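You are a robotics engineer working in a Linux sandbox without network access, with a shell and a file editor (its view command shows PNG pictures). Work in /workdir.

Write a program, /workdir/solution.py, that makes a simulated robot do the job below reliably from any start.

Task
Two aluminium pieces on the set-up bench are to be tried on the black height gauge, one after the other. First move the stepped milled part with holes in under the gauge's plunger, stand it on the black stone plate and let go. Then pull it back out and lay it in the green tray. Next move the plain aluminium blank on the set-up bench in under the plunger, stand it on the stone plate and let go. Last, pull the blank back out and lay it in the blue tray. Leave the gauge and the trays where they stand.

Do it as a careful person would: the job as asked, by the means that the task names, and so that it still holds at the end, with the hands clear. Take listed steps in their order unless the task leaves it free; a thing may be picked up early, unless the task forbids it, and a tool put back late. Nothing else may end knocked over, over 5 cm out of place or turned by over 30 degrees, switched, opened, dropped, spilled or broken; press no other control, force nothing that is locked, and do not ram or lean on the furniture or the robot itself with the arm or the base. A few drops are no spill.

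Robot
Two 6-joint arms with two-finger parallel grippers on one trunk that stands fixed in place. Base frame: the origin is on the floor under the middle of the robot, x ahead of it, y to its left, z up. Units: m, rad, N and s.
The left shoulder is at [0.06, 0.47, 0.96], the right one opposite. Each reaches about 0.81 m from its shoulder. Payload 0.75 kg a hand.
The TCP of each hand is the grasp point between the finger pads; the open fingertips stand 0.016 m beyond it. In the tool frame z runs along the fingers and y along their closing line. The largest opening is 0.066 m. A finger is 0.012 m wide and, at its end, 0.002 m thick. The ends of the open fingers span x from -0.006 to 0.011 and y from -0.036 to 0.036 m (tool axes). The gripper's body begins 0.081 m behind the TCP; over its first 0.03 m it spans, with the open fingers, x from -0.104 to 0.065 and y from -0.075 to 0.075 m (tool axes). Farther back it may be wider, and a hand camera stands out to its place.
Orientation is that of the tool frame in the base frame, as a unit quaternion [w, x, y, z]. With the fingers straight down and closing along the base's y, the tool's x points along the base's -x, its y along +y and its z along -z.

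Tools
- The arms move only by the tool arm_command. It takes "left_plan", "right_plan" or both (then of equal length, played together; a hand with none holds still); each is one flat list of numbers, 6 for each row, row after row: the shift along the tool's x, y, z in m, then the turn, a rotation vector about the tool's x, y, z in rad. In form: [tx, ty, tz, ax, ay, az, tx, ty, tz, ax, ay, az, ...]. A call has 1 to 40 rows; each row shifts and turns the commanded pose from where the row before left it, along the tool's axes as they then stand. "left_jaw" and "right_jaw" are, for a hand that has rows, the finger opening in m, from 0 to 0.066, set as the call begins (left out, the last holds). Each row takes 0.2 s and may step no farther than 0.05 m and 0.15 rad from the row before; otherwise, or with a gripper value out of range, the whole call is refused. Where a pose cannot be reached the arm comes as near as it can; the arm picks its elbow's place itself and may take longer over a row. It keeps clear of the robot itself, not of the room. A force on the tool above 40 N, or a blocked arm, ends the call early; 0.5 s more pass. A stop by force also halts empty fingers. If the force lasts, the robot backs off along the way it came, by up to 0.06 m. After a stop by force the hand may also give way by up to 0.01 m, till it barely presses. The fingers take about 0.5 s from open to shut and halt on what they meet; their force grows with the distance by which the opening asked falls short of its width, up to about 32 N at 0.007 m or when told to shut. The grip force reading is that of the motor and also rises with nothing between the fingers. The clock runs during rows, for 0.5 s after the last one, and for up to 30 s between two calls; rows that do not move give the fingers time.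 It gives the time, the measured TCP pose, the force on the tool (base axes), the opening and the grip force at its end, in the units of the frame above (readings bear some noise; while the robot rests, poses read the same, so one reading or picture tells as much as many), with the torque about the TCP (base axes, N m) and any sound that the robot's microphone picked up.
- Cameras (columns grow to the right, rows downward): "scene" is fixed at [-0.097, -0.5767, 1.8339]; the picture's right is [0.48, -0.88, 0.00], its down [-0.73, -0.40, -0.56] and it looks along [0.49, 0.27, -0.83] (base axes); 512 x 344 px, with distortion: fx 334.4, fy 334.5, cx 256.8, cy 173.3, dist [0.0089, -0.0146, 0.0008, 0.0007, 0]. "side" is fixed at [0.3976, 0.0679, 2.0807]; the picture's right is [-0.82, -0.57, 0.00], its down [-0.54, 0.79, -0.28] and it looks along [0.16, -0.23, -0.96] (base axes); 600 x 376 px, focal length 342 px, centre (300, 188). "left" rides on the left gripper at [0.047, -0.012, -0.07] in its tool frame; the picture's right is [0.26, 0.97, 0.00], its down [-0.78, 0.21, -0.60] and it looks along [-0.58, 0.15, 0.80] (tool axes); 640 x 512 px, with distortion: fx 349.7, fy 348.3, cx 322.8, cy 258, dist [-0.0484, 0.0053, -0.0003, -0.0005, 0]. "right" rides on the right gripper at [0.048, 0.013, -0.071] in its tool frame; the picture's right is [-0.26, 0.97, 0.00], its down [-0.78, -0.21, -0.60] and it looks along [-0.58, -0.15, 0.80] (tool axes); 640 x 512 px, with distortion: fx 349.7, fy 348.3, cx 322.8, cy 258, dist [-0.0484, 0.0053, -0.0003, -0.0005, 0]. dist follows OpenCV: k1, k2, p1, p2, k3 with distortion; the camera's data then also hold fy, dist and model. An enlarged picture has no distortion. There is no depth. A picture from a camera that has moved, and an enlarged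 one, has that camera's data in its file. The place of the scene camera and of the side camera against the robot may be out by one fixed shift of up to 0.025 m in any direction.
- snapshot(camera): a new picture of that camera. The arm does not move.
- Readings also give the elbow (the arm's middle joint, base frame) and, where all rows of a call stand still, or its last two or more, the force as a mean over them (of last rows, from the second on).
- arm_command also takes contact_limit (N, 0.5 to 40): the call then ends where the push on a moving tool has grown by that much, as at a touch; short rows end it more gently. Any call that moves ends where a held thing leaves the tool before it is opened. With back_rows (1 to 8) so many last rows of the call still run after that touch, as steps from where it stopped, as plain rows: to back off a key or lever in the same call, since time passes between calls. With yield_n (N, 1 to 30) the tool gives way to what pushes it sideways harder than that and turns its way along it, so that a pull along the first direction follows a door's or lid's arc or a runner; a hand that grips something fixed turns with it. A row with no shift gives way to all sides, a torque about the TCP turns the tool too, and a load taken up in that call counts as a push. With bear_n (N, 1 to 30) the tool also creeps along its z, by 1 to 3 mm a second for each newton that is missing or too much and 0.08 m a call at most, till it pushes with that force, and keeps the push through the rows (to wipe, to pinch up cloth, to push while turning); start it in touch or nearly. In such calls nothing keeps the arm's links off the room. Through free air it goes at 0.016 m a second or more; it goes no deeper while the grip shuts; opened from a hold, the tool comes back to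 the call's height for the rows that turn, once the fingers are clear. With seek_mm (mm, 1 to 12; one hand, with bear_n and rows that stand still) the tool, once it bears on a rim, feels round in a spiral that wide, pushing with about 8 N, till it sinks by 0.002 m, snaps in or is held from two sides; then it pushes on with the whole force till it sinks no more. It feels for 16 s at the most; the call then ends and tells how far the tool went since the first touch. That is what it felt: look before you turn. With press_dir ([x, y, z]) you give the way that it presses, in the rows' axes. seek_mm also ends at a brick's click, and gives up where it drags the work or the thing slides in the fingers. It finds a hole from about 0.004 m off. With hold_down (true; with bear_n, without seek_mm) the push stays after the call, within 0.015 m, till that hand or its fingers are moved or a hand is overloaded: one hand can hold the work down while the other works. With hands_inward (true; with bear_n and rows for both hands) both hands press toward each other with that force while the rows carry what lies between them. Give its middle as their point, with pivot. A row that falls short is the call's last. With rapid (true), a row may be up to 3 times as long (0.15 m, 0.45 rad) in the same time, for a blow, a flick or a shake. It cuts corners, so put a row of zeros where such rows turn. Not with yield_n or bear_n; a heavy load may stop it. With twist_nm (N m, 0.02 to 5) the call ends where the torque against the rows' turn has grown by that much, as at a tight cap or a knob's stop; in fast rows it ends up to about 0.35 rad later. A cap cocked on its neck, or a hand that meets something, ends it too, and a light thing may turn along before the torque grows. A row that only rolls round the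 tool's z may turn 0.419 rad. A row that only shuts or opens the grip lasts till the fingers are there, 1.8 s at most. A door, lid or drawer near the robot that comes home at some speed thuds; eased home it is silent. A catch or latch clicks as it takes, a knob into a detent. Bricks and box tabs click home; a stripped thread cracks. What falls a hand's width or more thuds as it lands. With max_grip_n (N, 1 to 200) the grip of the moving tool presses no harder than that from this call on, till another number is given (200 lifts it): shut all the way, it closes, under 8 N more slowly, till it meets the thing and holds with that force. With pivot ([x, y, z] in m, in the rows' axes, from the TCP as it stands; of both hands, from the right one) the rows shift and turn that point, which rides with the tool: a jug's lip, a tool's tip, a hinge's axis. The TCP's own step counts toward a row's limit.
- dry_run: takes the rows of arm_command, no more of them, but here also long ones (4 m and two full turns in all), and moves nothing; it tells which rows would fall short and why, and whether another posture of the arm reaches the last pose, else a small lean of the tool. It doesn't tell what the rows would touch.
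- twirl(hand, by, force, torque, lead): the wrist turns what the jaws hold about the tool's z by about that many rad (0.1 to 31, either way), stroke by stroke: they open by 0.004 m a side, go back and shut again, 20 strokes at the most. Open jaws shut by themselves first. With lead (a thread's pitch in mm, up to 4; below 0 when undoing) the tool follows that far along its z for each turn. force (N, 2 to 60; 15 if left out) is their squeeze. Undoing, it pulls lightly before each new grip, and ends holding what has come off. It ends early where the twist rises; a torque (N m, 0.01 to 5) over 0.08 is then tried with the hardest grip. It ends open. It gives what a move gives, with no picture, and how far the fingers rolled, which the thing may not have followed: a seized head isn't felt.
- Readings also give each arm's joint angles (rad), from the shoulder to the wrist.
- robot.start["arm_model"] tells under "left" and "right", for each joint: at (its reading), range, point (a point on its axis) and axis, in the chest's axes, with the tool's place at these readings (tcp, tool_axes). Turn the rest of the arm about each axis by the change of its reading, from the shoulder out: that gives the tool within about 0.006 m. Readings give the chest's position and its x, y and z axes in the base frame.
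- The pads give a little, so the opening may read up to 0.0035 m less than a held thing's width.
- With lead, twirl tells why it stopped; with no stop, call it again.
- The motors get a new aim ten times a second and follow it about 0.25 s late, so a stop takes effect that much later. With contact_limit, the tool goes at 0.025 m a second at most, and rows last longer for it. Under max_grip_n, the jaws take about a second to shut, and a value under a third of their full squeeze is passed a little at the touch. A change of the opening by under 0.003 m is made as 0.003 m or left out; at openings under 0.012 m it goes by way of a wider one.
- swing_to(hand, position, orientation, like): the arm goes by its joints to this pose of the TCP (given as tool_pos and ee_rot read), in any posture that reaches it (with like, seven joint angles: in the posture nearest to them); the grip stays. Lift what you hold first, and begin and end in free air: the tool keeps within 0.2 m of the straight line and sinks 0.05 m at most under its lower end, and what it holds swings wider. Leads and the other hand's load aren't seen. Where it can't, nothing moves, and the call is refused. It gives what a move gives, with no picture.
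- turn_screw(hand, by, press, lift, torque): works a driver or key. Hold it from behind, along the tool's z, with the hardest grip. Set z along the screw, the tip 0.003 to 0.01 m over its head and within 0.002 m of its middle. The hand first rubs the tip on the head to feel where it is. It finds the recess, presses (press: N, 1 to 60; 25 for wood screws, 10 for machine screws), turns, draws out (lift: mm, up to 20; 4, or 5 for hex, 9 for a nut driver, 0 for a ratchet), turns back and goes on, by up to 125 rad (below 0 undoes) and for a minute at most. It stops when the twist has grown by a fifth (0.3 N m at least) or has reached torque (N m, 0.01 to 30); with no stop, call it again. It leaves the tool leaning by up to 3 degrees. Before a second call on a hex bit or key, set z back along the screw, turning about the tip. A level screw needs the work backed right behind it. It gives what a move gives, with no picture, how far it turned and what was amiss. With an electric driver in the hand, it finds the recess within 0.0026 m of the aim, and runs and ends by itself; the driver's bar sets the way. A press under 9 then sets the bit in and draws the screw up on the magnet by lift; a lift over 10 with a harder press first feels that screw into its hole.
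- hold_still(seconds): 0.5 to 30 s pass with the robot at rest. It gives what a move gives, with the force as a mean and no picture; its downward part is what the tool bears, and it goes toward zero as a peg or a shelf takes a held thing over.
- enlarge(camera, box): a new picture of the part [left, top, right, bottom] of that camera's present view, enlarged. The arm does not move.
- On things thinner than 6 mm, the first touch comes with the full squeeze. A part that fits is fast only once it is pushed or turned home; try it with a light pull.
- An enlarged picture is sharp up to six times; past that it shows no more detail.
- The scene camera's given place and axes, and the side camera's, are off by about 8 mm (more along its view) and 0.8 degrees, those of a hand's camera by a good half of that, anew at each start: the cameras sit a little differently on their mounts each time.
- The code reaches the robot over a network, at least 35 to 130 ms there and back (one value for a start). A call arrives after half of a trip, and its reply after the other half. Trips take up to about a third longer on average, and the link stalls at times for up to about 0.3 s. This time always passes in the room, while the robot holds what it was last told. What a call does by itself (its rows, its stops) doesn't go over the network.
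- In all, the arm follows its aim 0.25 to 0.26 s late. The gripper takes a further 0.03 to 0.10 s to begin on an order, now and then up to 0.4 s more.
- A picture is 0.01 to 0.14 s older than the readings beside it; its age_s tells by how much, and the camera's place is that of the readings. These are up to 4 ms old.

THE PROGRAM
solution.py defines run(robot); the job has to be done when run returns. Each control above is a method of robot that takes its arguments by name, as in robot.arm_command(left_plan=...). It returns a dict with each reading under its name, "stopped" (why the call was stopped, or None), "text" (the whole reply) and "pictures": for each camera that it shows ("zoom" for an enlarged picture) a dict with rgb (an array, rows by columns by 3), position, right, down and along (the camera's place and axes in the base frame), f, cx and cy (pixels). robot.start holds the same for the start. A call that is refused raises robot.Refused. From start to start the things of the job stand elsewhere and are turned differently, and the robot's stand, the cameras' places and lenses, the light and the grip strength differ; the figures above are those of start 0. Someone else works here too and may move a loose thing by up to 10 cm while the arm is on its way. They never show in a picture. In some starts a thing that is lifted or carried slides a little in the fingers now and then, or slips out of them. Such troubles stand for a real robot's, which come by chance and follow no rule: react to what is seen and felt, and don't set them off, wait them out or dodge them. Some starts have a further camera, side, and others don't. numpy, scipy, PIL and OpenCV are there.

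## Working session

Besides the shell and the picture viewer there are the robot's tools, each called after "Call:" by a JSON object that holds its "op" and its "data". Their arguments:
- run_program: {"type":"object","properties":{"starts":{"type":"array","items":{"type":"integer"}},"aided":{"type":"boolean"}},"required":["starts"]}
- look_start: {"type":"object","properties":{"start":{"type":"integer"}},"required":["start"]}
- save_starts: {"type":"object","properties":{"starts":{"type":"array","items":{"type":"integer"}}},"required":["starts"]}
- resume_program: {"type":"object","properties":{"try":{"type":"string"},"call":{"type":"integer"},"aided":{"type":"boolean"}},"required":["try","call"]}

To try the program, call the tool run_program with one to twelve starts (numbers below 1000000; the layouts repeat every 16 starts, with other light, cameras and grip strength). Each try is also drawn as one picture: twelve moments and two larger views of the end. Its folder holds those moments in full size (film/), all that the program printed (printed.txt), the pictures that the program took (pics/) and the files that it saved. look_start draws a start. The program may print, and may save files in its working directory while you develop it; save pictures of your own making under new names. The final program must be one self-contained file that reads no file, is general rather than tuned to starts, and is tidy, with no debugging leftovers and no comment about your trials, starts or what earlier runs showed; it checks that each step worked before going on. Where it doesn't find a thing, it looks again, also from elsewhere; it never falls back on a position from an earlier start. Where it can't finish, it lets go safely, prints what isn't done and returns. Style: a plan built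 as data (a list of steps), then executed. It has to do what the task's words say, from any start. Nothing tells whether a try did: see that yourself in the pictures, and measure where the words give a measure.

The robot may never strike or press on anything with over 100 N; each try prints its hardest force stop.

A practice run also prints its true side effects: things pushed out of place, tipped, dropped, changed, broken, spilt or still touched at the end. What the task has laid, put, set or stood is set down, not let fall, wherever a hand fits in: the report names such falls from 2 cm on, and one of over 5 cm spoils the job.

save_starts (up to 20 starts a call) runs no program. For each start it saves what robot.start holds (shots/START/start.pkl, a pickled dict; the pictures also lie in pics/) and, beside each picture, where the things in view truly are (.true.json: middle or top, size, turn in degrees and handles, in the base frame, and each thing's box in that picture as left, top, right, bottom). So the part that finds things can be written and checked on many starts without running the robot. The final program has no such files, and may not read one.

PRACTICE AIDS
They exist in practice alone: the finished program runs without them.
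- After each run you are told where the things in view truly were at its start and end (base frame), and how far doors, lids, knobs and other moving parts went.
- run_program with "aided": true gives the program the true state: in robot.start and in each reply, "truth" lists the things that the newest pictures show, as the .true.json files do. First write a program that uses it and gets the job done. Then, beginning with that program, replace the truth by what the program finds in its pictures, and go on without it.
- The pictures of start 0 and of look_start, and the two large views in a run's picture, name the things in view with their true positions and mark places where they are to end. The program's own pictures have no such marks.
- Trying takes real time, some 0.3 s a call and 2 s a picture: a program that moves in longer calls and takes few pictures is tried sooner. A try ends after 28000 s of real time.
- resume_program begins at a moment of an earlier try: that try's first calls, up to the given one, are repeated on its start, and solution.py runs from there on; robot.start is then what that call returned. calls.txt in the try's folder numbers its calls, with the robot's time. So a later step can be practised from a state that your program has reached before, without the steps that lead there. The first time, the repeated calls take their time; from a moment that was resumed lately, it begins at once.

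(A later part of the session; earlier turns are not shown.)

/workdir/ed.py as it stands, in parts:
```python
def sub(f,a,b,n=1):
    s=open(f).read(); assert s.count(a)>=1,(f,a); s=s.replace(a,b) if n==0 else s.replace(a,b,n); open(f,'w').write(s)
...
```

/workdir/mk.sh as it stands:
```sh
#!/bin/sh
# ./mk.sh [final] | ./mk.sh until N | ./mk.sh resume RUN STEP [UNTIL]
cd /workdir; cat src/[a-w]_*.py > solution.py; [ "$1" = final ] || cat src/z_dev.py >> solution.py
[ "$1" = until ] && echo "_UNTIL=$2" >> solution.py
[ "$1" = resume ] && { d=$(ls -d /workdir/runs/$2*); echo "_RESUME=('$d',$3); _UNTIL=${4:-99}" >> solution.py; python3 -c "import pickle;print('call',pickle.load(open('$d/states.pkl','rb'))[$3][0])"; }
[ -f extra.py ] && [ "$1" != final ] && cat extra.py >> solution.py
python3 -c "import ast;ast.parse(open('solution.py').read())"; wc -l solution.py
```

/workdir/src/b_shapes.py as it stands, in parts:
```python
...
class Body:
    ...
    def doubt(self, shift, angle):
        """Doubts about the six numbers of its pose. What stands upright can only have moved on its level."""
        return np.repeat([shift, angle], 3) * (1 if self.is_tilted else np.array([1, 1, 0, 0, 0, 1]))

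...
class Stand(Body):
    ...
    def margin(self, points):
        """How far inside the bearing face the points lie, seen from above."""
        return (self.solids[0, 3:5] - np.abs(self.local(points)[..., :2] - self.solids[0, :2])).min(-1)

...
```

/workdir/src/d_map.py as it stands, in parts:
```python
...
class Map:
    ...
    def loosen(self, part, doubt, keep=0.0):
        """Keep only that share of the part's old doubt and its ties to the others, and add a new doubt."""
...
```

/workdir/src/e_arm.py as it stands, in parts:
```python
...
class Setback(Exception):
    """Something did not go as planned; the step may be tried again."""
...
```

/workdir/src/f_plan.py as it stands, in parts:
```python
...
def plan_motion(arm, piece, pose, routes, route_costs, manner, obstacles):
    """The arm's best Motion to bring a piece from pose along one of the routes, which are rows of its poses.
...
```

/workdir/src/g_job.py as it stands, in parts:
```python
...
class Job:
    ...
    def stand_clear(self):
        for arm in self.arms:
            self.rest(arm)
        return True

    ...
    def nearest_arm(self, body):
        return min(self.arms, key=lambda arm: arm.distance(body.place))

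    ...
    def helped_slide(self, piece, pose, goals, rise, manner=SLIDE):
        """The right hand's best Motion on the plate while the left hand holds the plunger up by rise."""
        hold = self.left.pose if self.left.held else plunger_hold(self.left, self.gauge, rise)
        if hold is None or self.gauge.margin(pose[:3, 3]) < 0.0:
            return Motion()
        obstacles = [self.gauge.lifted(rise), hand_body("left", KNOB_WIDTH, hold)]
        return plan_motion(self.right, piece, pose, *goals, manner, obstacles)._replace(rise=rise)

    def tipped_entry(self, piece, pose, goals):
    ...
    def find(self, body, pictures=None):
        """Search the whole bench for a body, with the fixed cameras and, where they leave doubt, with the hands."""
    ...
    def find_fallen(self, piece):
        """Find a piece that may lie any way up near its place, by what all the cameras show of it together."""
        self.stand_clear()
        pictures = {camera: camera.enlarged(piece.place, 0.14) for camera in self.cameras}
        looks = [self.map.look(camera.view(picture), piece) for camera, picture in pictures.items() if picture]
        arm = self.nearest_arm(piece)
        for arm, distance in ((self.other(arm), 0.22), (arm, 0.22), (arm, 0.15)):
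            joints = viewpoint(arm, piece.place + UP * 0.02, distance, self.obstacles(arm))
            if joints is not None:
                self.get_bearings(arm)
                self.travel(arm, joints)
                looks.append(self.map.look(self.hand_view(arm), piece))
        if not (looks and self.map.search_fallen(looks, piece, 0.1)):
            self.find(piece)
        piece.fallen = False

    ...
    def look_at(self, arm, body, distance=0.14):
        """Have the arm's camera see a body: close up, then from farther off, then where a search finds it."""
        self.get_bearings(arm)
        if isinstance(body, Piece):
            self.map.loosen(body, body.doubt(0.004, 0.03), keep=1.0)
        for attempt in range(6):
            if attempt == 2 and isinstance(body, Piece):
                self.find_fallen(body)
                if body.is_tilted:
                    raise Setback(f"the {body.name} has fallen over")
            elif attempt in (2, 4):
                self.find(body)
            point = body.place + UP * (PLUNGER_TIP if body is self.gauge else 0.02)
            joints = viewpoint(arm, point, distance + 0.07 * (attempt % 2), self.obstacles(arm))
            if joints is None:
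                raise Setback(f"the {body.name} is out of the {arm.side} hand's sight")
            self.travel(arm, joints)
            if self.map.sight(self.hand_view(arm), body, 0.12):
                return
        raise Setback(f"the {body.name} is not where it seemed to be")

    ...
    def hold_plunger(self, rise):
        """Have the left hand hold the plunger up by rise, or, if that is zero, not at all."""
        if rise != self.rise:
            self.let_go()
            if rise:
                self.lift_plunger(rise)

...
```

```bash
cd /workdir && cat runs/051*/ev.txt | head -80; cat src/z_dev.py
```

```text
[8] Done: bring the arms to rest
[22] found blue tray q0.98 side  
[23] found gauge q0.80 scene est 0,0;-0 
[24] found green tray q0.92 scene est 16,321;3 
[33] found milled part q0.70 scene est -34,275;32 true -33,272;32 z0.854 tilt0
[35]   see r gauge q0.74 jump -34,-2,8   
[37]   see r gauge q0.77 jump -4,1,-3   
[41]   see l gauge q0.78 jump -13,12,8   
[43]   see l gauge q0.77 jump 1,2,-1   
[47]   see r blue t q0.90 jump 1,8,-1   
[49]   see r gauge q0.83 jump -2,2,-3   
[49] Done: find the gauge, the trays and the pieces
[61] FALLEN True 5 est -52,-113;5 TILT90 true -53,-112;-87 z0.850 tilt90
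[61] PLAN blank Cr^ P0 c8 d-0/25 h-50 b5 bl(-52,-49;16) w40 to tilt 42
[63]   see r blank q0.86 jump 0,-0,-0 est -52,-113;5 TILT90 true -53,-112;-87 z0.850 tilt90 
[63] PLAN blank Cr^ P0 c8 d-0/25 h-50 b5 bl(-52,-50;16) w40 to tilt 42
[65]     settle r 0 err 1,-1,-0 bend 1.66 pitch 0.40 F -12,-6,3
[66]   see r blank q0.93 jump -0,-1,-0 est -54,-114;5 TILT90 true -53,-112;-87 z0.850 tilt90 
[67]     settle r 0 err -1,-0,-0 bend 1.64 pitch 0.41 F -12,-5,1
[68]     settle r 0 err 0,1,-1 bend 1.56 pitch 0.37 F -12,-5,4
[69]    jaw r 44 33.3
[71]    drive goal 585,-287,916 low 41 est 583,-287,910 tilt 91 true 579,-285,909 92 tray 651,-426 q [ 0.44  0.56  1.52 -0.57  0.46  0.72] gap 44
[73]    drive goal 585,-287,916 low 41 est 585,-287,917 tilt 90 true 581,-285,916 92 tray 656,-424 q [ 0.44  0.56  1.51 -0.56  0.47  0.69] gap 44
[73]     settle r 2 err 0,-0,1 bend 1.51 pitch 0.47 F 
[75]    drive goal 591,-322,919 low 35 est 591,-321,918 tilt 72 true 587,-320,916 73 tray 682,-448 q [ 0.43  0.59  1.44 -0.68  0.65  0.44] gap 44
[77]    drive goal 598,-356,915 low 24 est 598,-355,914 tilt 55 true 594,-354,911 57 tray 711,-454 q [ 0.43  0.64  1.39 -0.84  0.79  0.22] gap 44
[79]    drive goal 606,-390,920 low 25 est 606,-391,923 tilt 42 true 602,-390,919 43 tray 734,-448 q [ 0.42  0.66  1.39 -1.07  0.88  0.07] gap 44
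[81]    drive goal 612,-419,920 low 25 est 614,-421,925 tilt 37 true 609,-421,922 39 tray 749,-432 q [ 0.4   0.7   1.42 -1.28  0.92 -0.03] gap 44
[83]    drive goal 619,-448,916 low 25 est 617,-447,907 tilt 45 true 612,-452,906 53 tray 735,-366 q [ 0.38  0.74  1.51 -1.55  0.93 -0.15] gap 44
[83]   glance none true -20,-277;72 z0.864 tilt53 est -34,-278,42
[85]    drive goal 619,-448,902 low 11 est 621,-448,908 tilt 41 true 617,-453,907 47 tray 775,-358 q [ 0.37  0.76  1.49 -1.57  0.94 -0.07] gap 41
[87]    drive goal 619,-448,902 low 11 est 621,-447,903 tilt 42 true 617,-451,902 49 tray 775,-358 q [ 0.37  0.76  1.5  -1.57  0.93 -0.08] gap 41
[87]     settle r 2 err 2,1,1 bend 1.50 pitch 0.93 F 
[89]    drive goal 621,-447,892 low -0 est 621,-447,891 tilt 42 true 617,-451,891 49 tray 775,-358 q [ 0.37  0.79  1.5  -1.6   0.93 -0.05] gap 41
[91]    drive goal 621,-447,891 low -0 est 621,-447,891 tilt 42 true 617,-451,890 48 tray 775,-358 q [ 0.37  0.79  1.5  -1.6   0.93 -0.05] gap 41
[92]    jaw r 66 0.0
[106] FALLEN True 5 est -30,-276;82 TILT180 true -30,-273;79 z0.850 tilt0
[106] PLAN blank Cr P0 c1 d-50/50 h0 b0 bl(-39,-46;76) w50 to tilt 180
[108]   see r blank q0.88 jump 3,-3,3 est -32,-276;80 TILT179 true -30,-273;79 z0.850 tilt0 
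[108] PLAN blank Cr P0 c0 d-70/70 h0 b0 bl(-39,-46;61) w50 to tilt 180
[110]     settle r 0 err 0,1,-3 bend 0.83 pitch 1.45 F 5,-1,6
[111]   see r blank q0.95 jump 2,1,-1 est -31,-276;80 TILT179 true -30,-273;79 z0.850 tilt0 
[113]     settle r 1 err -0,-0,-1 bend 0.85 pitch 1.40 F -3,-0,4
[116]     settle r 2 err -1,0,-1 bend 0.91 pitch 1.31 F 6,1,-0
[117]    jaw r 50 33.2
[119]    drive goal 607,-448,893 low 23 est 609,-448,892 tilt 179 true 603,-448,889 0 tray 775,-358 q [-0.06  0.91  0.87  0.28  1.35  1.57] gap 50
[119]     settle r 0 err 2,0,-1 bend 0.87 pitch 1.35 F 
[121]    drive goal 613,-448,894 low 24 est 615,-450,894 tilt 179 true 609,-450,891 0 tray 775,-358 q [-0.06  0.89  0.91  0.28  1.29  1.73] gap 50
[123]    drive goal 620,-449,895 low 25 est 620,-449,894 tilt 180 true 613,-449,891 0 tray 775,-358 q [-0.05  0.87  0.94  0.27  1.23  1.88] gap 50
[123]   glance none true -19,-274;61 z0.871 tilt0 est -18,-277,64
[125]    drive goal 620,-449,881 low 11 est 619,-451,881 tilt 179 true 613,-450,877 0 tray 775,-358 q [-0.05  0.88  0.97  0.27  1.18  1.87] gap 50
[125]     settle r 0 err -0,-2,0 bend 0.97 pitch 1.18 F 
[127]    drive goal 619,-451,871 low 0 est 620,-451,873 tilt 179 true 613,-450,870 0 tray 775,-358 q [-0.05  0.88  0.99  0.27  1.16  1.86] gap 50
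[129]    drive goal 620,-451,873 low 3 est 619,-450,874 tilt 179 true 613,-450,870 0 tray 775,-358 q [-0.05  0.89  0.98  0.27  1.17  1.86] gap 50
[130]    jaw r 66 0.1
[144] FALLEN True 5 est -16,-279;62 TILT1 true -19,-275;61 z0.850 tilt0
[144] PLAN blank Cr^ P0 c1 d70/70 h0 b0 bl(-39,-46;61) w50 to tilt 0
[146]   see r blank q0.89 jump 0,-1,1 est -13,-279;62 TILT1 true -19,-275;61 z0.850 tilt0 
[146] PLAN blank Cr^ P0 c1 d70/70 h0 b0 bl(-39,-46;61) w50 to tilt 0
[148]     settle r 0 err 0,-0,-3 bend 0.90 pitch 1.30 F 3,-1,6
[149]   see r blank q0.95 jump 0,7,-2 est -15,-279;61 TILT1 true -19,-275;61 z0.850 tilt0 
[150]     settle r 0 err -1,-1,-1 bend 0.98 pitch 1.23 F 24,-3,-0
[152]     settle r 1 err -0,0,-1 bend 0.99 pitch 1.16 F -10,0,2
[153]    jaw r 50 32.9
[155]    drive goal 622,-451,893 low 23 est 624,-452,891 tilt 1 true 614,-451,887 0 tray 775,-358 q [-0.05  0.87  0.95  0.26  1.21  1.87] gap 50
[157]    drive goal 622,-451,893 low 23 est 624,-453,897 tilt 1 true 615,-452,893 1 tray 775,-358 q [-0.06  0.86  0.95  0.26  1.21  1.87] gap 50
[159]    drive goal 622,-451,893 low 23 est 623,-451,894 tilt 1 true 613,-450,890 0 tray 775,-358 q [-0.06  0.86  0.96  0.27  1.21  1.87] gap 50
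[159]     settle r 4 err 1,0,1 bend 0.96 pitch 1.21 F 
[161]    drive goal 620,-449,894 low 24 est 622,-448,896 tilt 0 true 612,-447,893 0 tray 775,-358 q [-0.05  0.85  0.96  0.27  1.21  1.88] gap 50
[161]   glance none true -20,-272;60 z0.873 tilt0 est -16,-276,26
[163]    drive goal 620,-449,880 low 10 est 620,-449,880 tilt 0 true 610,-448,877 0 tray 775,-358 q [-0.05  0.86  1.    0.27  1.17  1.88] gap 50
[163]     settle r 0 err -0,-1,-0 bend 1.00 pitch 1.17 F 
[165]    drive goal 620,-449,870 low -0 est 620,-448,874 tilt 0 true 610,-447,870 0 tray 775,-358 q [-0.05  0.87  1.    0.28  1.16  1.87] gap 50
[167]    drive goal 620,-448,874 low 3 est 619,-448,874 tilt 0 true 609,-447,870 1 tray 775,-358 q [-0.05  0.88  1.    0.28  1.17  1.87] gap 50
[168]    jaw r 66 0.0
[182] FALLEN True 5 est -18,-276;61 true -23,-272;60 z0.850 tilt0


import pickle as _pk, traceback as _tb
_EV=[]; _CALLS=[]; _TRUTH={}
def _ev(*a): _EV.append(f'[{len(_CALLS)}] '+' '.join(map(str,a)))
def _f(v,k=1e3): return ','.join(f'{x*k:.0f}' for x in np.ravel(v))
def _tr(r):
    for t in reversed(r.get('truth') or []): _TRUTH[t['name']]=t
class _Rec:
    def __init__(s,r): s.r=r; s.start=r.start; s.Refused=r.Refused; _tr(r.start)
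    def __getattr__(s,n):
        def call(**k):
            r=getattr(s.r,n)(**k); _CALLS.append((n,k,r)); _tr(r)
            if r.get('stopped') or any('reach' in x for x in r): _ev('STOP',str(r.get('stopped'))[:110],{x:r[x] for x in r if 'reach' in x},[r[s+'_joint angles'][3] for s in('right','left') if s+'_plan' in k or k.get('hand')==s])
            if 'sound' in r: _ev('SOUND',r['sound'])
            return r
        return call
def _wrap(cls,name,after):
    old=cls.__dict__[name]; static=isinstance(old,staticmethod); old=getattr(cls,name)
    def new(*a,**k):
        n=len(_CALLS); r=old(*a,**k); after(r,n,*a,**k); return r
    setattr(cls,name,staticmethod(new) if static else new)
def _rel(body,M):
    t=_TRUTH.get({'blank':'aluminium blank'}.get(body.name,body.name)); g=_TRUTH.get('gauge plate')
    if not(t and g and 'centre' in t and M.bodies[1].pose is not None): return ''
    return f"true {_f(np.array(t['centre'][:2])-g['top'][:2])};{wrapped(t['yaw']+90,180):.0f} z{t['foot_top_z'][0]:.3f} tilt{t.get('tilt')}"
def _est(b,M): return f"est {_f((apply(b.pose,UP*getattr(b,'height',0)/2)-M.bodies[1].place)[:2])};{np.degrees(wrapped(b.yaw,np.pi)):.0f}"+(f' TILT{tilt_of(b.pose)/DEGREE:.0f}' if b.is_tilted else '') if M.bodies[1].pose is not None else ''
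_sight=Map.sight; _FITS=[]
_wrap(Map,'learn',lambda r,n,M,fit:_FITS.append(fit))
def _s(M,view,body,radius,*x):
    a=view.eye; rel=inverse(body.pose)@a.pose; _FITS.clear(); ok=_sight(M,view,body,radius,*x)
    _ev('  see',a.side[0],body.name[:6],f'q{_FITS[-1].quality[body]:.2f}' if ok else 'FAIL','jump',_f((inverse(body.pose)@a.pose)[:3,3]-rel[:3,3]),_est(body,M) if isinstance(body,Piece) else '',_rel(body,M),'plunger %s'%_TRUTH['gauge plunger']['now'] if _TRUTH.get('gauge plunger',{}).get('now') else ''); return ok
Map.sight=_s
_wrap(Job,'find',lambda r,n,J,b,p=None:_ev('found',b.name,f'q{_FITS[-1].quality[b]:.2f}',_FITS[-1].view.eye.__dict__.get('name','hand'),_est(b,J.map),_rel(b,J.map)))
_wrap(Arm,'settle',lambda r,n,a,pose,tolerance=0,tries=0:_ev('    settle',a.side[0],len(_CALLS)-n,'err',_f(difference(a.pose,pose)[:3]),'bend %.2f pitch %.2f'%(a.joints[2],a.joints[4]),'F',_f(_CALLS[-1][2].get(a.side+'_wrist_force',[]),1)))
_wrap(Arm,'jaw',lambda r,n,a,o,f=0:_ev('   jaw',a.side[0],_f(a.gap),_CALLS[-1][2][a.side+'_gripper_force']))
def _desc(m,J):
    dip=lambda P: np.degrees(np.arcsin(-P[2,2])); g=m.goal[:3,3]; ref=min([J.gauge,J.things['green tray'],J.things['blue tray']],key=lambda b:np.linalg.norm(b.place-g))
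    return f"{'W' if len(m.way)>3 else dict(lift='C',slide='S',fetch='F',drag='D',push='U')[m.manner]}{m.arm.side[0]}{'^' if m.hold[2,0]>0 else ''} P{m.rise*1e3:.0f} c{m.cost:.0f} d{dip(m.hold):.0f}/{dip(m.way[-1]):.0f} h{np.degrees(wrapped(bearing(m.hold[:,2]),np.pi)):.0f} b{np.hypot(*(m.hold@PAD)[:2,3])*1e3:.0f} {ref.name[:2]}({_f((g-ref.place)[:2])};{np.degrees(wrapped(bearing(m.goal[:,0]),np.pi)):.0f})"+(f' w{m.width*1e3:.0f} to tilt {tilt_of(m.goal)/DEGREE:.0f}' if J.things['blank'].is_tilted or J.things['milled part'].is_tilted else '')
_mv=Job.move
def _m(J,piece,plan):
    last=[None]
    def p():
        m=plan(); d=_desc(m,J) if m.arm else 'none'
        _ev('PLAN',piece.name[:6],d); return m
    return _mv(J,piece,p)
Job.move=_m
_gl=Job.glance
def _g(J,a):
    p=a.pose; _FITS.clear(); _gl(J,a); _ev('  glance',f'q{_FITS[-1].overall:.2f} jump '+_f((a.pose-p)[:3,3]) if _FITS else 'none',_rel(a.held.body,J.map),'est',_f((a.pose@inverse(a.held.hold))[:3,3]-J.gauge.place))
Job.glance=_g
_wrap(Job,'nudge',lambda r,n,J,a,p,m:_ev('DRAGGED',_est(p,J.map)))
_print=print
def print(*a):
    _ev(*a)
    if a[0]!='Done:': _print(*a)
_STATES={}; _CASES=[]; _RESUME=None; _UNTIL=99
import io as _io
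def _dump(o):
    class P(_pk.Pickler):
        def persistent_id(s,x):
            if type(x).__name__=='_Rec': return 'robot'
            if isinstance(x,type) and globals().get(x.__name__) is x and x.__module__==Job.__module__: return x.__name__
    f=_io.BytesIO(); P(f).dump(o); return f.getvalue()
def _load(b,robot):
    class U(_pk.Unpickler):
        def persistent_load(s,x): return robot if x=='robot' else globals()[x]
    return U(_io.BytesIO(b)).load()
_hv=Job.hand_view
def _h(J,arm):
    v=_hv(J,arm); M=J.map; pl=M.placed()
    _CASES.append(dict(call=len(_CALLS),side=arm.side,pose=v.pose,mount=arm.mount,gap=arm.gap,joints=arm.joints,errors=arm.errors,prior=M.prior(v,pl)[1],placed={b.name:p for b,p in pl.items()},
        held=arm.held and (arm.held.body.name,arm.held.hold),screens=[(b.name,p) for b,p in v.screens.items()])); return v
Job.hand_view=_h
_s0=Map.sight
def _s1(M,view,body,radius,*x):
    ok=_s0(M,view,body,radius,*x)
    if _CASES: _CASES[-1].update(body=body.name,radius=radius,ok=ok,after=(view.eye.pose@view.eye.mount,body.pose))
    return ok
Map.sight=_s1
_sf=Map.search_fallen; _FALLS=[]; _CHEAT=False
def _sf1(M,looks,piece,radius):
    t=_TRUTH.get({'blank':'aluminium blank'}.get(piece.name,piece.name)); old=Map.tumbled; centre=t and np.array(t['centre'])-_TRUTH['gauge plate']['top']+UP*.04+M.bodies[1].place
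    _FALLS.append(dict(call=len(_CALLS),name=piece.name,guess=piece.pose,placed={b.name:p for b,p in M.placed().items()},t=t,centre=centre,
        looks=[({k:x for k,x in v.__dict__.items() if k not in('eye','screens')},v.eye.__dict__.get('name',v.eye.__dict__.get('side')),pr,cam) for v,pr,cam in looks]))
    _pk.dump(_FALLS,open('falls.pkl','wb'))
    if _CHEAT:
        a,b=combinations(span(0,355,5)*DEGREE,span(0,175,5)*DEGREE)
        Map.tumbled=lambda *x: frame(turn(UP,a)@turn(AHEAD,t['tilt']*DEGREE)@turn(UP,b),centre)@frame(position=-UP*piece.height/2)
    ok=_sf(M,looks,piece,radius); Map.tumbled=old; _ev('FALLEN',ok,len(looks),_est(piece,M),_rel(piece,M)); return ok
Map.search_fallen=_sf1
def _step(i,step):
    def act(J,*a):
        if i>_UNTIL: raise SystemExit
        if i not in _STATES: _STATES[i]=(len(_CALLS),_dump(J))
        return step.action(J,*a)
    return step._replace(action=act)
PLAN[:]=[_step(i,s) for i,s in enumerate(PLAN)]
_run=run
def run(robot):
    global Job
    try:
        rec=_Rec(robot)
        if _RESUME:
            n,b=_pk.load(open(_RESUME[0]+'/states.pkl','rb'))[_RESUME[1]]; J=_load(b,rec); _CALLS.extend([('old',{},{})]*n); del PLAN[:_RESUME[1]]
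            for b,new in zip(J.map.bodies,(Tray("blue tray",2),Gauge(),Tray("green tray",1),milled_part(),blank())): b.__dict__.update({**new.__dict__,'pose':b.pose})
            Job.__new__=staticmethod(lambda c,r:J); Job.__init__=lambda s,r:None
        _run(rec)
    except SystemExit: pass
    except Exception: _ev(_tb.format_exc()); _print(_tb.format_exc()[-600:])
    finally:
        if type(robot).__name__!='Replay':
            open('ev.txt','w').write('\n'.join(_EV)+'\n'); _pk.dump((robot.start,_CALLS),open('calls.pkl','wb')); _pk.dump(_STATES,open('states.pkl','wb')); _pk.dump(_CASES,open('cases.pkl','wb'))
```

```bash
cd /workdir && cat runs/048_start160/ev.txt | sed -n 1,200p | cut -c1-220
```

```text
cat: runs/048_start160/ev.txt: No such file or directory
```

```bash
cd /workdir && cat ed.py && python3 - <<'E'
from ed import *
sub(G,'''        """Find a piece that may lie any way up near its place, by what all the cameras show of it together."""
        self.stand_clear()
''','''        """Find a piece that may lie any way up near its place, by what all the cameras show of it together.

        A tray near by is looked at first, since the fall may have shifted it.
        """
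        for tray in self.trays:
            if tray.margin(piece.place) > -0.12:
                self.map.loosen(tray, tray.doubt(0.02, 0.1), keep=1.0)
                self.look_at(self.nearest_arm(tray), tray, 0.22)
        self.stand_clear()
''')
E
./mk.sh; ls runs | tail -20; ls runs/048* | head -30
```

```text
def sub(f,a,b,n=1):
    s=open(f).read(); assert s.count(a)>=1,(f,a); s=s.replace(a,b) if n==0 else s.replace(a,b,n); open(f,'w').write(s)
def between(f,a,b,new):
    s=open(f).read(); i=s.index(a); j=s.index(b,i) if b else len(s); open(f,'w').write(s[:i]+new+s[j:])
A,B,C,M,E_,F,G,Z=['src/'+n+'.py' for n in 'a_geometry b_shapes c_vision d_map e_arm f_plan g_job z_dev'.split()]
2289 solution.py
047_start102
047_start137
047_start22
047_start38
047_start55
047_start86
048_start160
048_start161
048_start162
048_start163
048_start164
048_start165
048_start166
048_start167
048_start168
048_start169
048_start170
048_start171
050_start160
051_start160
runs/048_start160:
calls.txt
film
film.png
pics
printed.txt
solution.py

runs/048_start161:
calls.txt
film
film.png
pics
printed.txt
solution.py

runs/048_start162:
calls.txt
film
film.png
pics
printed.txt
solution.py

runs/048_start163:
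calls.txt
film
film.png
pics
printed.txt
```

```bash
cd /workdir && cat src/e_arm.py
```

```text
# --------------------------------------------------------------------------
# Moving an arm
# --------------------------------------------------------------------------

class Setback(Exception):
    """Something did not go as planned; the step may be tried again."""


class Overload(Setback):
    """An arm has stopped because of the force on it."""


class Shortfall(Setback):
    """An arm has not got to a pose that it was sent to."""


Held = namedtuple("Held", "body hold width")  # hold is the tool's pose in the body's frame


def friction(joints, load):
    """How far each joint's aim has to lead it to make it go backward (first row) and forward (second row)."""
    lifting = 0.03 + 0.03 * np.sin(joints[1])
    leads = np.array([[-0.003, -lifting, -0.014, -0.004, -0.006, -0.003], [0.003, -0.002, 0.004, 0.005, 0.004, 0.003]])
    return leads - load * np.array([0.0, 0.028, 0.013, 0.0, 0.006, 0.0])


class Arm:
    """An arm with its hand and camera. Joints are as they read; poses are where the tool truly is."""

    LOW = np.array([-1.5, -0.6, 0.25, -2.5, 0.17, -2.8])
    HIGH = np.array([1.5, 1.5, 2.45, 2.5, 2.1, 2.8])
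    LEVERS = np.array([0.7, 0.6, 0.45, 0.2, 0.2, 0.2])
    OFFSET_DOUBT = np.array([1.6, 1.0, 1.5, 4.0, 2.0, 3.0]) * DEGREE
    LOCAL_DOUBT = np.array([0.0025] * 3 + [0.009] * 3)
    STRENGTH = 14.5  # N m that the shoulder can be trusted to raise

    def __init__(self, robot, side, chart):
        self.robot, self.side, self.map = robot, side, chart
        self.chain = Chain(robot.start["arm_model"][side], np.array(robot.start["chest position"]))
        self.read(robot.start)
        self.aim = self.last_look = self.chain.pose(self.joints)
        self.bias = np.zeros((2, 6))  # what the joints need beyond friction()
        self.errors = np.zeros(12)  # offsets of the joints, then a nudge of the tool that holds only nearby
        self.mount = self.given_mount = inverse(self.aim) @ camera_pose(robot.start["pictures"][side])
        self.mount_quality = 0.0
        self.held = None
        self.load = 0.0  # kg that the hand bears; below zero it presses down
        self.points = hand_points(side, OPEN)
        chart.loosen(self, np.r_[self.OFFSET_DOUBT, self.LOCAL_DOUBT])

    def read(self, reply):
        rotation = Rotation.from_quat(np.roll(reply[self.side + "_ee_rot"], -1)).as_matrix()
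        self.joints = self.chain.joints(frame(rotation, reply[self.side + "_tool_pos"]))
        self.gap = reply[self.side + "_finger_gap"]

    def pose_at(self, joints, errors=None):
        errors = self.errors if errors is None else errors
        return nudged(self.chain.pose(joints + errors[:6]), errors[6:])

    @property
    def pose(self):
        return self.pose_at(self.joints)

    def distance(self, points):
        return np.linalg.norm((points - self.chain.shoulder)[..., :2], axis=-1)

    def joints_for(self, poses, least_bend=0.27):
        """Joints for the poses; out of reach, those that come nearest."""
        return self.chain.joints(nudged(poses, -self.errors[6:]), least_bend + self.errors[2]) - self.errors[:6]

    def effort(self, poses, load=0.0, least_bend=0.1):
        """A cost that grows as the elbow or the wrist straightens, and is infinite beyond the joints' limits."""
        joints = self.joints_for(poses, least_bend)
        cost = (np.maximum(0.75 - joints[..., 2], 0) / 0.35) ** 2 + (np.maximum(0.5 - joints[..., 4], 0) / 0.25) ** 2
        cost += load * (np.maximum(0.9 - joints[..., 2], 0) / 0.1) ** 2
        return np.where(((joints > self.LOW) & (joints < self.HIGH)).all(-1), cost, np.inf)

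    def rolling(self, starts, ends):
        """How far the wrist has to roll or twist between the poses."""
        return np.abs(self.joints_for(ends) - self.joints_for(starts))[..., 3::2].max(-1)

    def overstrain(self, joints, load):
        """By how much the torque of the arm's weight and its load is beyond the shoulder's strength."""
        reach = self.distance(self.chain.pose(joints)[..., :3, 3])
        return np.maximum(5.5 * np.sin(joints[..., 1]) + (11.3 + 9.8 * load) * reach - self.STRENGTH, 0.0)

    def slopes(self):
        camera = self.pose @ self.mount
        return np.column_stack([difference(self.pose_at(self.joints, self.errors + step) @ self.mount, camera)
                                for step in np.eye(12) * 1e-5]) / 1e-5

    def adjust(self, change):
        self.errors = self.errors + change

    def view(self):
        """A picture from the hand. The fingers in it show how the camera sits on the hand, and are then covered."""
        picture = self.robot.snapshot(camera=self.side)["pictures"][self.side]
        reading = camera_pose(picture) @ inverse(self.given_mount)
        keep = np.exp(-separation(reading, self.last_look) / 0.2)
        self.joints, self.last_look = self.chain.joints(reading), reading
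        self.errors[6:] *= keep
        self.map.loosen(self, np.r_[[0.0005] * 6, self.LOCAL_DOUBT * np.sqrt(1 - keep ** 2)], np.repeat([1.0, keep], 6))
        if self.mount_quality < 0.85:
            prior = np.diag(np.repeat([0.003, 0.006, 1e-6, 1e-6], 3) ** 2)
            fingers = {seen_fingers(self.side, self.gap): frame()}
            fit = find_camera(View(picture, self, self.given_mount), prior, fingers)
            if fit.overall > self.mount_quality:
                self.mount, self.mount_quality = fit.camera, fit.overall
        view = View(picture, self, self.pose @ self.mount, 0.625)
        for side in (1, -1):
            view.cover(apply(self.pose, finger_corners(self.gap, side)))
        if self.held:
            view.cover(apply(self.pose @ inverse(self.held.hold), self.held.body.points), 8)
        return view

    def send(self, aims, **options):
        """Command the arm through the poses, in rows that are short enough."""
        rows = []
        for aim in aims:
            for pose in straight(self.aim, aim, 0.028)[1:]:
                step, self.aim = inverse(self.aim) @ pose, pose
                rows.append(np.r_[step[:3, 3], turn_vector(step[:3, :3])])
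        for first in range(0, len(rows), 40):
            plan = np.ravel(rows[first:first + 40]).tolist()
            try:
                reply = self.robot.arm_command(**{self.side + "_plan": plan}, **options)
            except self.robot.Refused as refusal:
                self.anchor()
                raise Setback(f"the {self.side} arm refused to move: {refusal}") from refusal
            self.read(reply)
            stop, short = reply["stopped"], any("reach" in key for key in reply)
            if stop or short:
                self.anchor()
                kind = Shortfall if not stop else Overload if "force" in stop else Setback
                raise kind(f"the {self.side} arm was held up: {stop or 'a pose is out of its reach'}")

    def anchor(self):
        """Set the robot's aim to where the arm stands, so that it is known."""
        self.aim = self.chain.pose(self.joints)
        orientation = np.roll(Rotation.from_matrix(self.aim[:3, :3]).as_quat(), 1).tolist()
        with suppress(self.robot.Refused):
            self.read(self.robot.swing_to(hand=self.side, position=self.aim[:3, 3].tolist(), orientation=orientation))

    def follow(self, route, pace, learn=True):
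        """Go through the joints of the route. A stretched arm may read its own friction as a bump; it tries on."""
        for tries_left in (2, 1, 0):
            try:
                return self.drive(route, pace, learn)
            except Overload:
                if not tries_left or self.joints[2] > 0.85:
                    raise
                route = route[np.linalg.norm((route - self.joints) * self.LEVERS, axis=1).argmin():]

    def drive(self, route, pace, learn):
        """Command the route, easing in and out, and lead each joint by as much as it will trail."""
        if self.load > 0 and self.overstrain(self.joints, self.load) and route[-1, 1] > self.joints[1] - 0.04:
            route = self.chain.leant(route, self.joints[1])
        route = np.vstack([self.joints, route])
        lengths = np.r_[0.0, np.cumsum(np.linalg.norm(np.diff(route, axis=0) * self.LEVERS, axis=1))]
        shares = (1 - np.cos(np.linspace(0, np.pi, int(1.6 * lengths[-1] / pace) + 3))) / 2
        goals = np.column_stack([np.interp(shares * lengths[-1], lengths, column) for column in route.T])
        at, run, aims = self.joints, np.zeros(6), []
        for goal in goals[1:]:
            step = np.where(np.abs(goal - at) > 0.001, goal - at, 0.0)
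            run = np.where(step * run < 0, step, run + step)
            backward, forward = friction(goal, self.load) + self.bias
            leads = (forward + backward) / 2 + np.sign(run) * (forward - backward) / 2
            aims += [at + leads] * (not aims)
            at = at + step
            aims.append(at + leads)
        self.send(self.chain.pose(np.array(aims + aims[-1:])))
        if learn:
            missed = np.array([run < 0, run > 0]) * np.clip(at - self.joints, -0.02, 0.02)
            self.bias = np.clip(self.bias + missed, -0.03, 0.03)

    def settle(self, pose, tolerance=0.0015, tries=4):
        """Close in on a pose that the arm has come near."""
        goal = self.joints_for(pose)
        for _ in range(tries):
            if separation(self.pose, self.pose_at(goal), 0.05) < tolerance:
                break
            self.follow(goal[None], 0.01)

    def line(self, pose, pace=0.015, learn=True):
        self.follow(self.joints_for(straight(self.pose, pose, 0.01)[1:]), pace, learn)

    def reach(self, pose, tolerance=0.0015):
        self.line(pose)
        self.settle(pose, tolerance)

    def jaw(self, opening, force=200.0):
        with suppress(Shortfall):
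            self.send([self.aim] * 4, **{self.side + "_jaw": opening}, max_grip_n=force)
```

```bash
cd /workdir && python3 - <<'E'
from ed import *
sub(G,'''            if attempt == 2 and isinstance(body, Piece):
                self.find_fallen(body)
                if body.is_tilted:
                    raise Setback(f"the {body.name} has fallen over")
            elif attempt in (2, 4):
                self.find(body)
''','''            if attempt in (2, 4):
                self.hold_plunger(0.0)  # a search takes both hands
                (self.find_fallen if attempt == 2 and isinstance(body, Piece) else self.find)(body)
                if body.is_tilted:
                    raise Setback(f"the {body.name} has fallen over")
''')
sub(G,'''        return plan_motion(self.right, piece, pose, *goals, manner, obstacles)._replace(rise=rise)
''','''        motion = plan_motion(self.right, piece, pose, *goals, manner, obstacles)
        return motion._replace(rise=rise) if motion.arm else motion
''')
E
./mk.sh
```

```text
2289 solution.py
```

Call:
{"op": "resume_program", "data": {"try": "048_start160", "call": 288, "aided": true}}

```text
start 160: the program ran to its end; ended at 988 s after 109 calls; force stops 0; side effects: none; picture: runs/052_start160/film.png
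truly, at the start (base frame, m): milled part middle [0.622, -0.45, 0.873], turned -180.0 degrees; gauge plate top [0.632, -0.175, 0.89], turned -90.0 degrees; green parts tray top [0.647, 0.144, 0.854], turned -177.0 degrees; aluminium blank middle [0.635, -0.707, 0.87], turned 8.0 degrees; blue blank tray top [0.652, -0.4, 0.854], turned -90.0 degrees; gauge plunger middle [0.632, -0.175, 1.081], slid to -0.0 (shut 0.0, open 0.07); blue blank tray middle [0.652, -0.4, 0.861], turned -90.0 degrees
truly, at the end (base frame, m): milled part middle [0.599, 0.097, 0.873], turned 122.0 degrees; gauge plate top [0.632, -0.175, 0.89], turned -90.0 degrees; green parts tray top [0.646, 0.144, 0.854], turned -177.0 degrees; aluminium blank middle [0.619, -0.467, 0.874], turned 95.0 degrees; blue blank tray top [0.66, -0.432, 0.854], turned -86.0 degrees; blue blank tray middle [0.66, -0.432, 0.861], turned -86.0 degrees; gauge plunger middle [0.632, -0.175, 1.081], slid to -0.0 (shut 0.0, open 0.07); height gauge middle [0.632, -0.14, 0.995], turned -90.0 degrees; bench vise right jaw middle [0.898, -0.62, 0.995], slid to 0.0 (shut 0.0, open 0.006)
truly, parts that move: gauge plunger slides from 0 (shut) to 70 (open) mm: -0 at the start, -0 to -0 on the way, -0 at the end; gauge data button slides from 0 (shut) to 2 (open) mm: -0 at the start, -0 to -0 on the way, -0 at the end; bench vise right jaw slides from 0 (shut) to 6 (open) mm: 0 at the start, 0 to 0 on the way, 0 at the end; bench vise left jaw slides from 0 (shut) to 6 (open) mm: 0 at the start, 0 to 0 on the way, 0 at the end; bench vise lever turns from -35 (shut) to 35 (open) degrees: 35 at the start, 35 to 35 on the way, 35 at the end
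```

```bash
cd /workdir && cat runs/052_start160/ev.txt | cut -c1-200 | head -60
```

```text
[8] Done: bring the arms to rest
[22] found blue tray q0.98 side  
[23] found gauge q0.81 scene est 0,0;-0 
[24] found green tray q0.92 scene est 16,321;3 
[33] found milled part q0.74 side est -27,276;33 true -33,272;32 z0.854 tilt0
[35]   see r gauge q0.79 jump -37,2,7   
[37]   see r gauge q0.82 jump -3,-2,-4   
[41]   see l gauge q0.76 jump -11,9,7   
[43]   see l gauge q0.78 jump 2,2,-1   
[47]   see r blue t q0.88 jump 4,5,3   
[49]   see r gauge q0.81 jump -2,0,-3   
[49] Done: find the gauge, the trays and the pieces
[51]   see r blue t q0.90 jump -39,7,0   
[63] FALLEN True 5 est -53,-113;5 TILT90 true -53,-112;-87 z0.850 tilt90
[63] PLAN blank Cr P0 c11 d0/41 h-80 b10 bl(-38,-34;4) w40 to tilt 42
[65]   see r blank q0.88 jump -0,-0,-0 est -54,-113;5 TILT90 true -53,-112;-87 z0.850 tilt90 
[65] PLAN blank Cr P0 c11 d0/41 h-80 b10 bl(-38,-34;3) w40 to tilt 42
[67]     settle r 0 err 0,-1,-3 bend 0.92 pitch 1.27 F 2,2,6
[68]   see r blank q0.87 jump 0,2,1 est -54,-113;5 TILT90 true -53,-112;-87 z0.850 tilt90 
[70]     settle r 1 err 0,0,1 bend 0.92 pitch 1.26 F 3,1,-7
[72]     settle r 1 err -0,-0,-1 bend 0.95 pitch 1.18 F 4,2,6
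[73]    jaw r 40 32.9
[75]    drive goal 583,-286,914 low 39 est 584,-286,915 tilt 90 true 581,-288,916 90 tray 655,-430 q [ 0.37  0.82  0.87 -0.11  1.29  0.24] gap 40
[75]     settle r 0 err 1,-0,1 bend 0.87 pitch 1.29 F 
[77]    drive goal 594,-342,920 low 41 est 594,-340,923 tilt 77 true 591,-341,923 77 tray 655,-430 q [ 0.36  0.85  0.82 -0.33  1.38  0.25] gap 40
[79]    drive goal 603,-388,919 low 38 est 604,-387,920 tilt 65 true 601,-390,914 66 tray 655,-430 q [ 0.35  0.88  0.82 -0.53  1.4   0.25] gap 40
[81]    drive goal 612,-433,906 low 24 est 614,-432,907 tilt 54 true 611,-437,900 55 tray 655,-430 q [ 0.33  0.92  0.86 -0.73  1.38  0.28] gap 40
[83]    drive goal 622,-478,906 low 24 est 622,-478,904 tilt 42 true 619,-485,896 43 tray 655,-430 q [ 0.3   0.98  0.88 -0.93  1.39  0.32] gap 40
[83]   glance none true -13,-310;2 z0.863 tilt43 est -16,-291,39
[85]    drive goal 622,-478,892 low 10 est 623,-478,894 tilt 42 true 619,-486,886 42 tray 655,-430 q [ 0.3   0.99  0.9  -0.94  1.37  0.35] gap 40
[87]    drive goal 622,-478,892 low 10 est 622,-478,894 tilt 42 true 619,-486,886 43 tray 655,-430 q [ 0.3   0.98  0.9  -0.93  1.37  0.35] gap 40
[89]    drive goal 622,-478,892 low 10 est 622,-478,894 tilt 42 true 619,-485,887 42 tray 655,-430 q [ 0.3   0.99  0.89 -0.94  1.39  0.34] gap 40
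[91]    drive goal 622,-478,892 low 10 est 620,-477,895 tilt 42 true 616,-485,887 43 tray 655,-430 q [ 0.3   0.98  0.9  -0.93  1.38  0.34] gap 40
[93]    drive goal 622,-478,892 low 10 est 621,-478,895 tilt 42 true 617,-485,887 43 tray 656,-430 q [ 0.3   0.98  0.9  -0.94  1.38  0.34] gap 40
[93]     settle r 8 err -1,0,3 bend 0.90 pitch 1.38 F 
[95]    drive goal 621,-478,882 low 0 est 624,-479,893 tilt 41 true 621,-487,885 42 tray 660,-432 q [ 0.3   0.98  0.91 -0.96  1.36  0.37] gap 40
[97]    drive goal 624,-479,893 low 11 est 625,-479,893 tilt 41 true 621,-487,886 42 tray 660,-432 q [ 0.3   0.98  0.91 -0.96  1.36  0.37] gap 40
[98]    jaw r 66 0.2
[102]   see r blue t q0.93 jump -3,-8,-1   
[109] FALLEN True 4 est -12,-294;5 true -13,-292;5 z0.854 tilt0
```

```bash
cd /workdir && mv extra.py stale.py && ./mk.sh final && awk 'length>120' solution.py | head && python3 -c "import solution" && diff old3/final_v5.py solution.py; cp solution.py old3/final_v6.py; rm -rf old3/src_v6; cp -r src old3/src_v6
```

```text
2155 solution.py
1685c1685,1686
<         return plan_motion(self.right, piece, pose, *goals, manner, obstacles)._replace(rise=rise)
---
>         motion = plan_motion(self.right, piece, pose, *goals, manner, obstacles)
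>         return motion._replace(rise=rise) if motion.arm else motion
1814c1815,1822
<         """Find a piece that may lie any way up near its place, by what all the cameras show of it together."""
---
>         """Find a piece that may lie any way up near its place, by what all the cameras show of it together.
> 
>         A tray near by is looked at first, since the fall may have shifted it.
>         """
>         for tray in self.trays:
>             if tray.margin(piece.place) > -0.12:
>                 self.map.loosen(tray, tray.doubt(0.02, 0.1), keep=1.0)
>                 self.look_at(self.nearest_arm(tray), tray, 0.22)
1847,1848c1855,1857
<             if attempt == 2 and isinstance(body, Piece):
<                 self.find_fallen(body)
---
>             if attempt in (2, 4):
>                 self.hold_plunger(0.0)  # a search takes both hands
>                 (self.find_fallen if attempt == 2 and isinstance(body, Piece) else self.find)(body)
1851,1852d1859
<             elif attempt in (2, 4):
<                 self.find(body)
```

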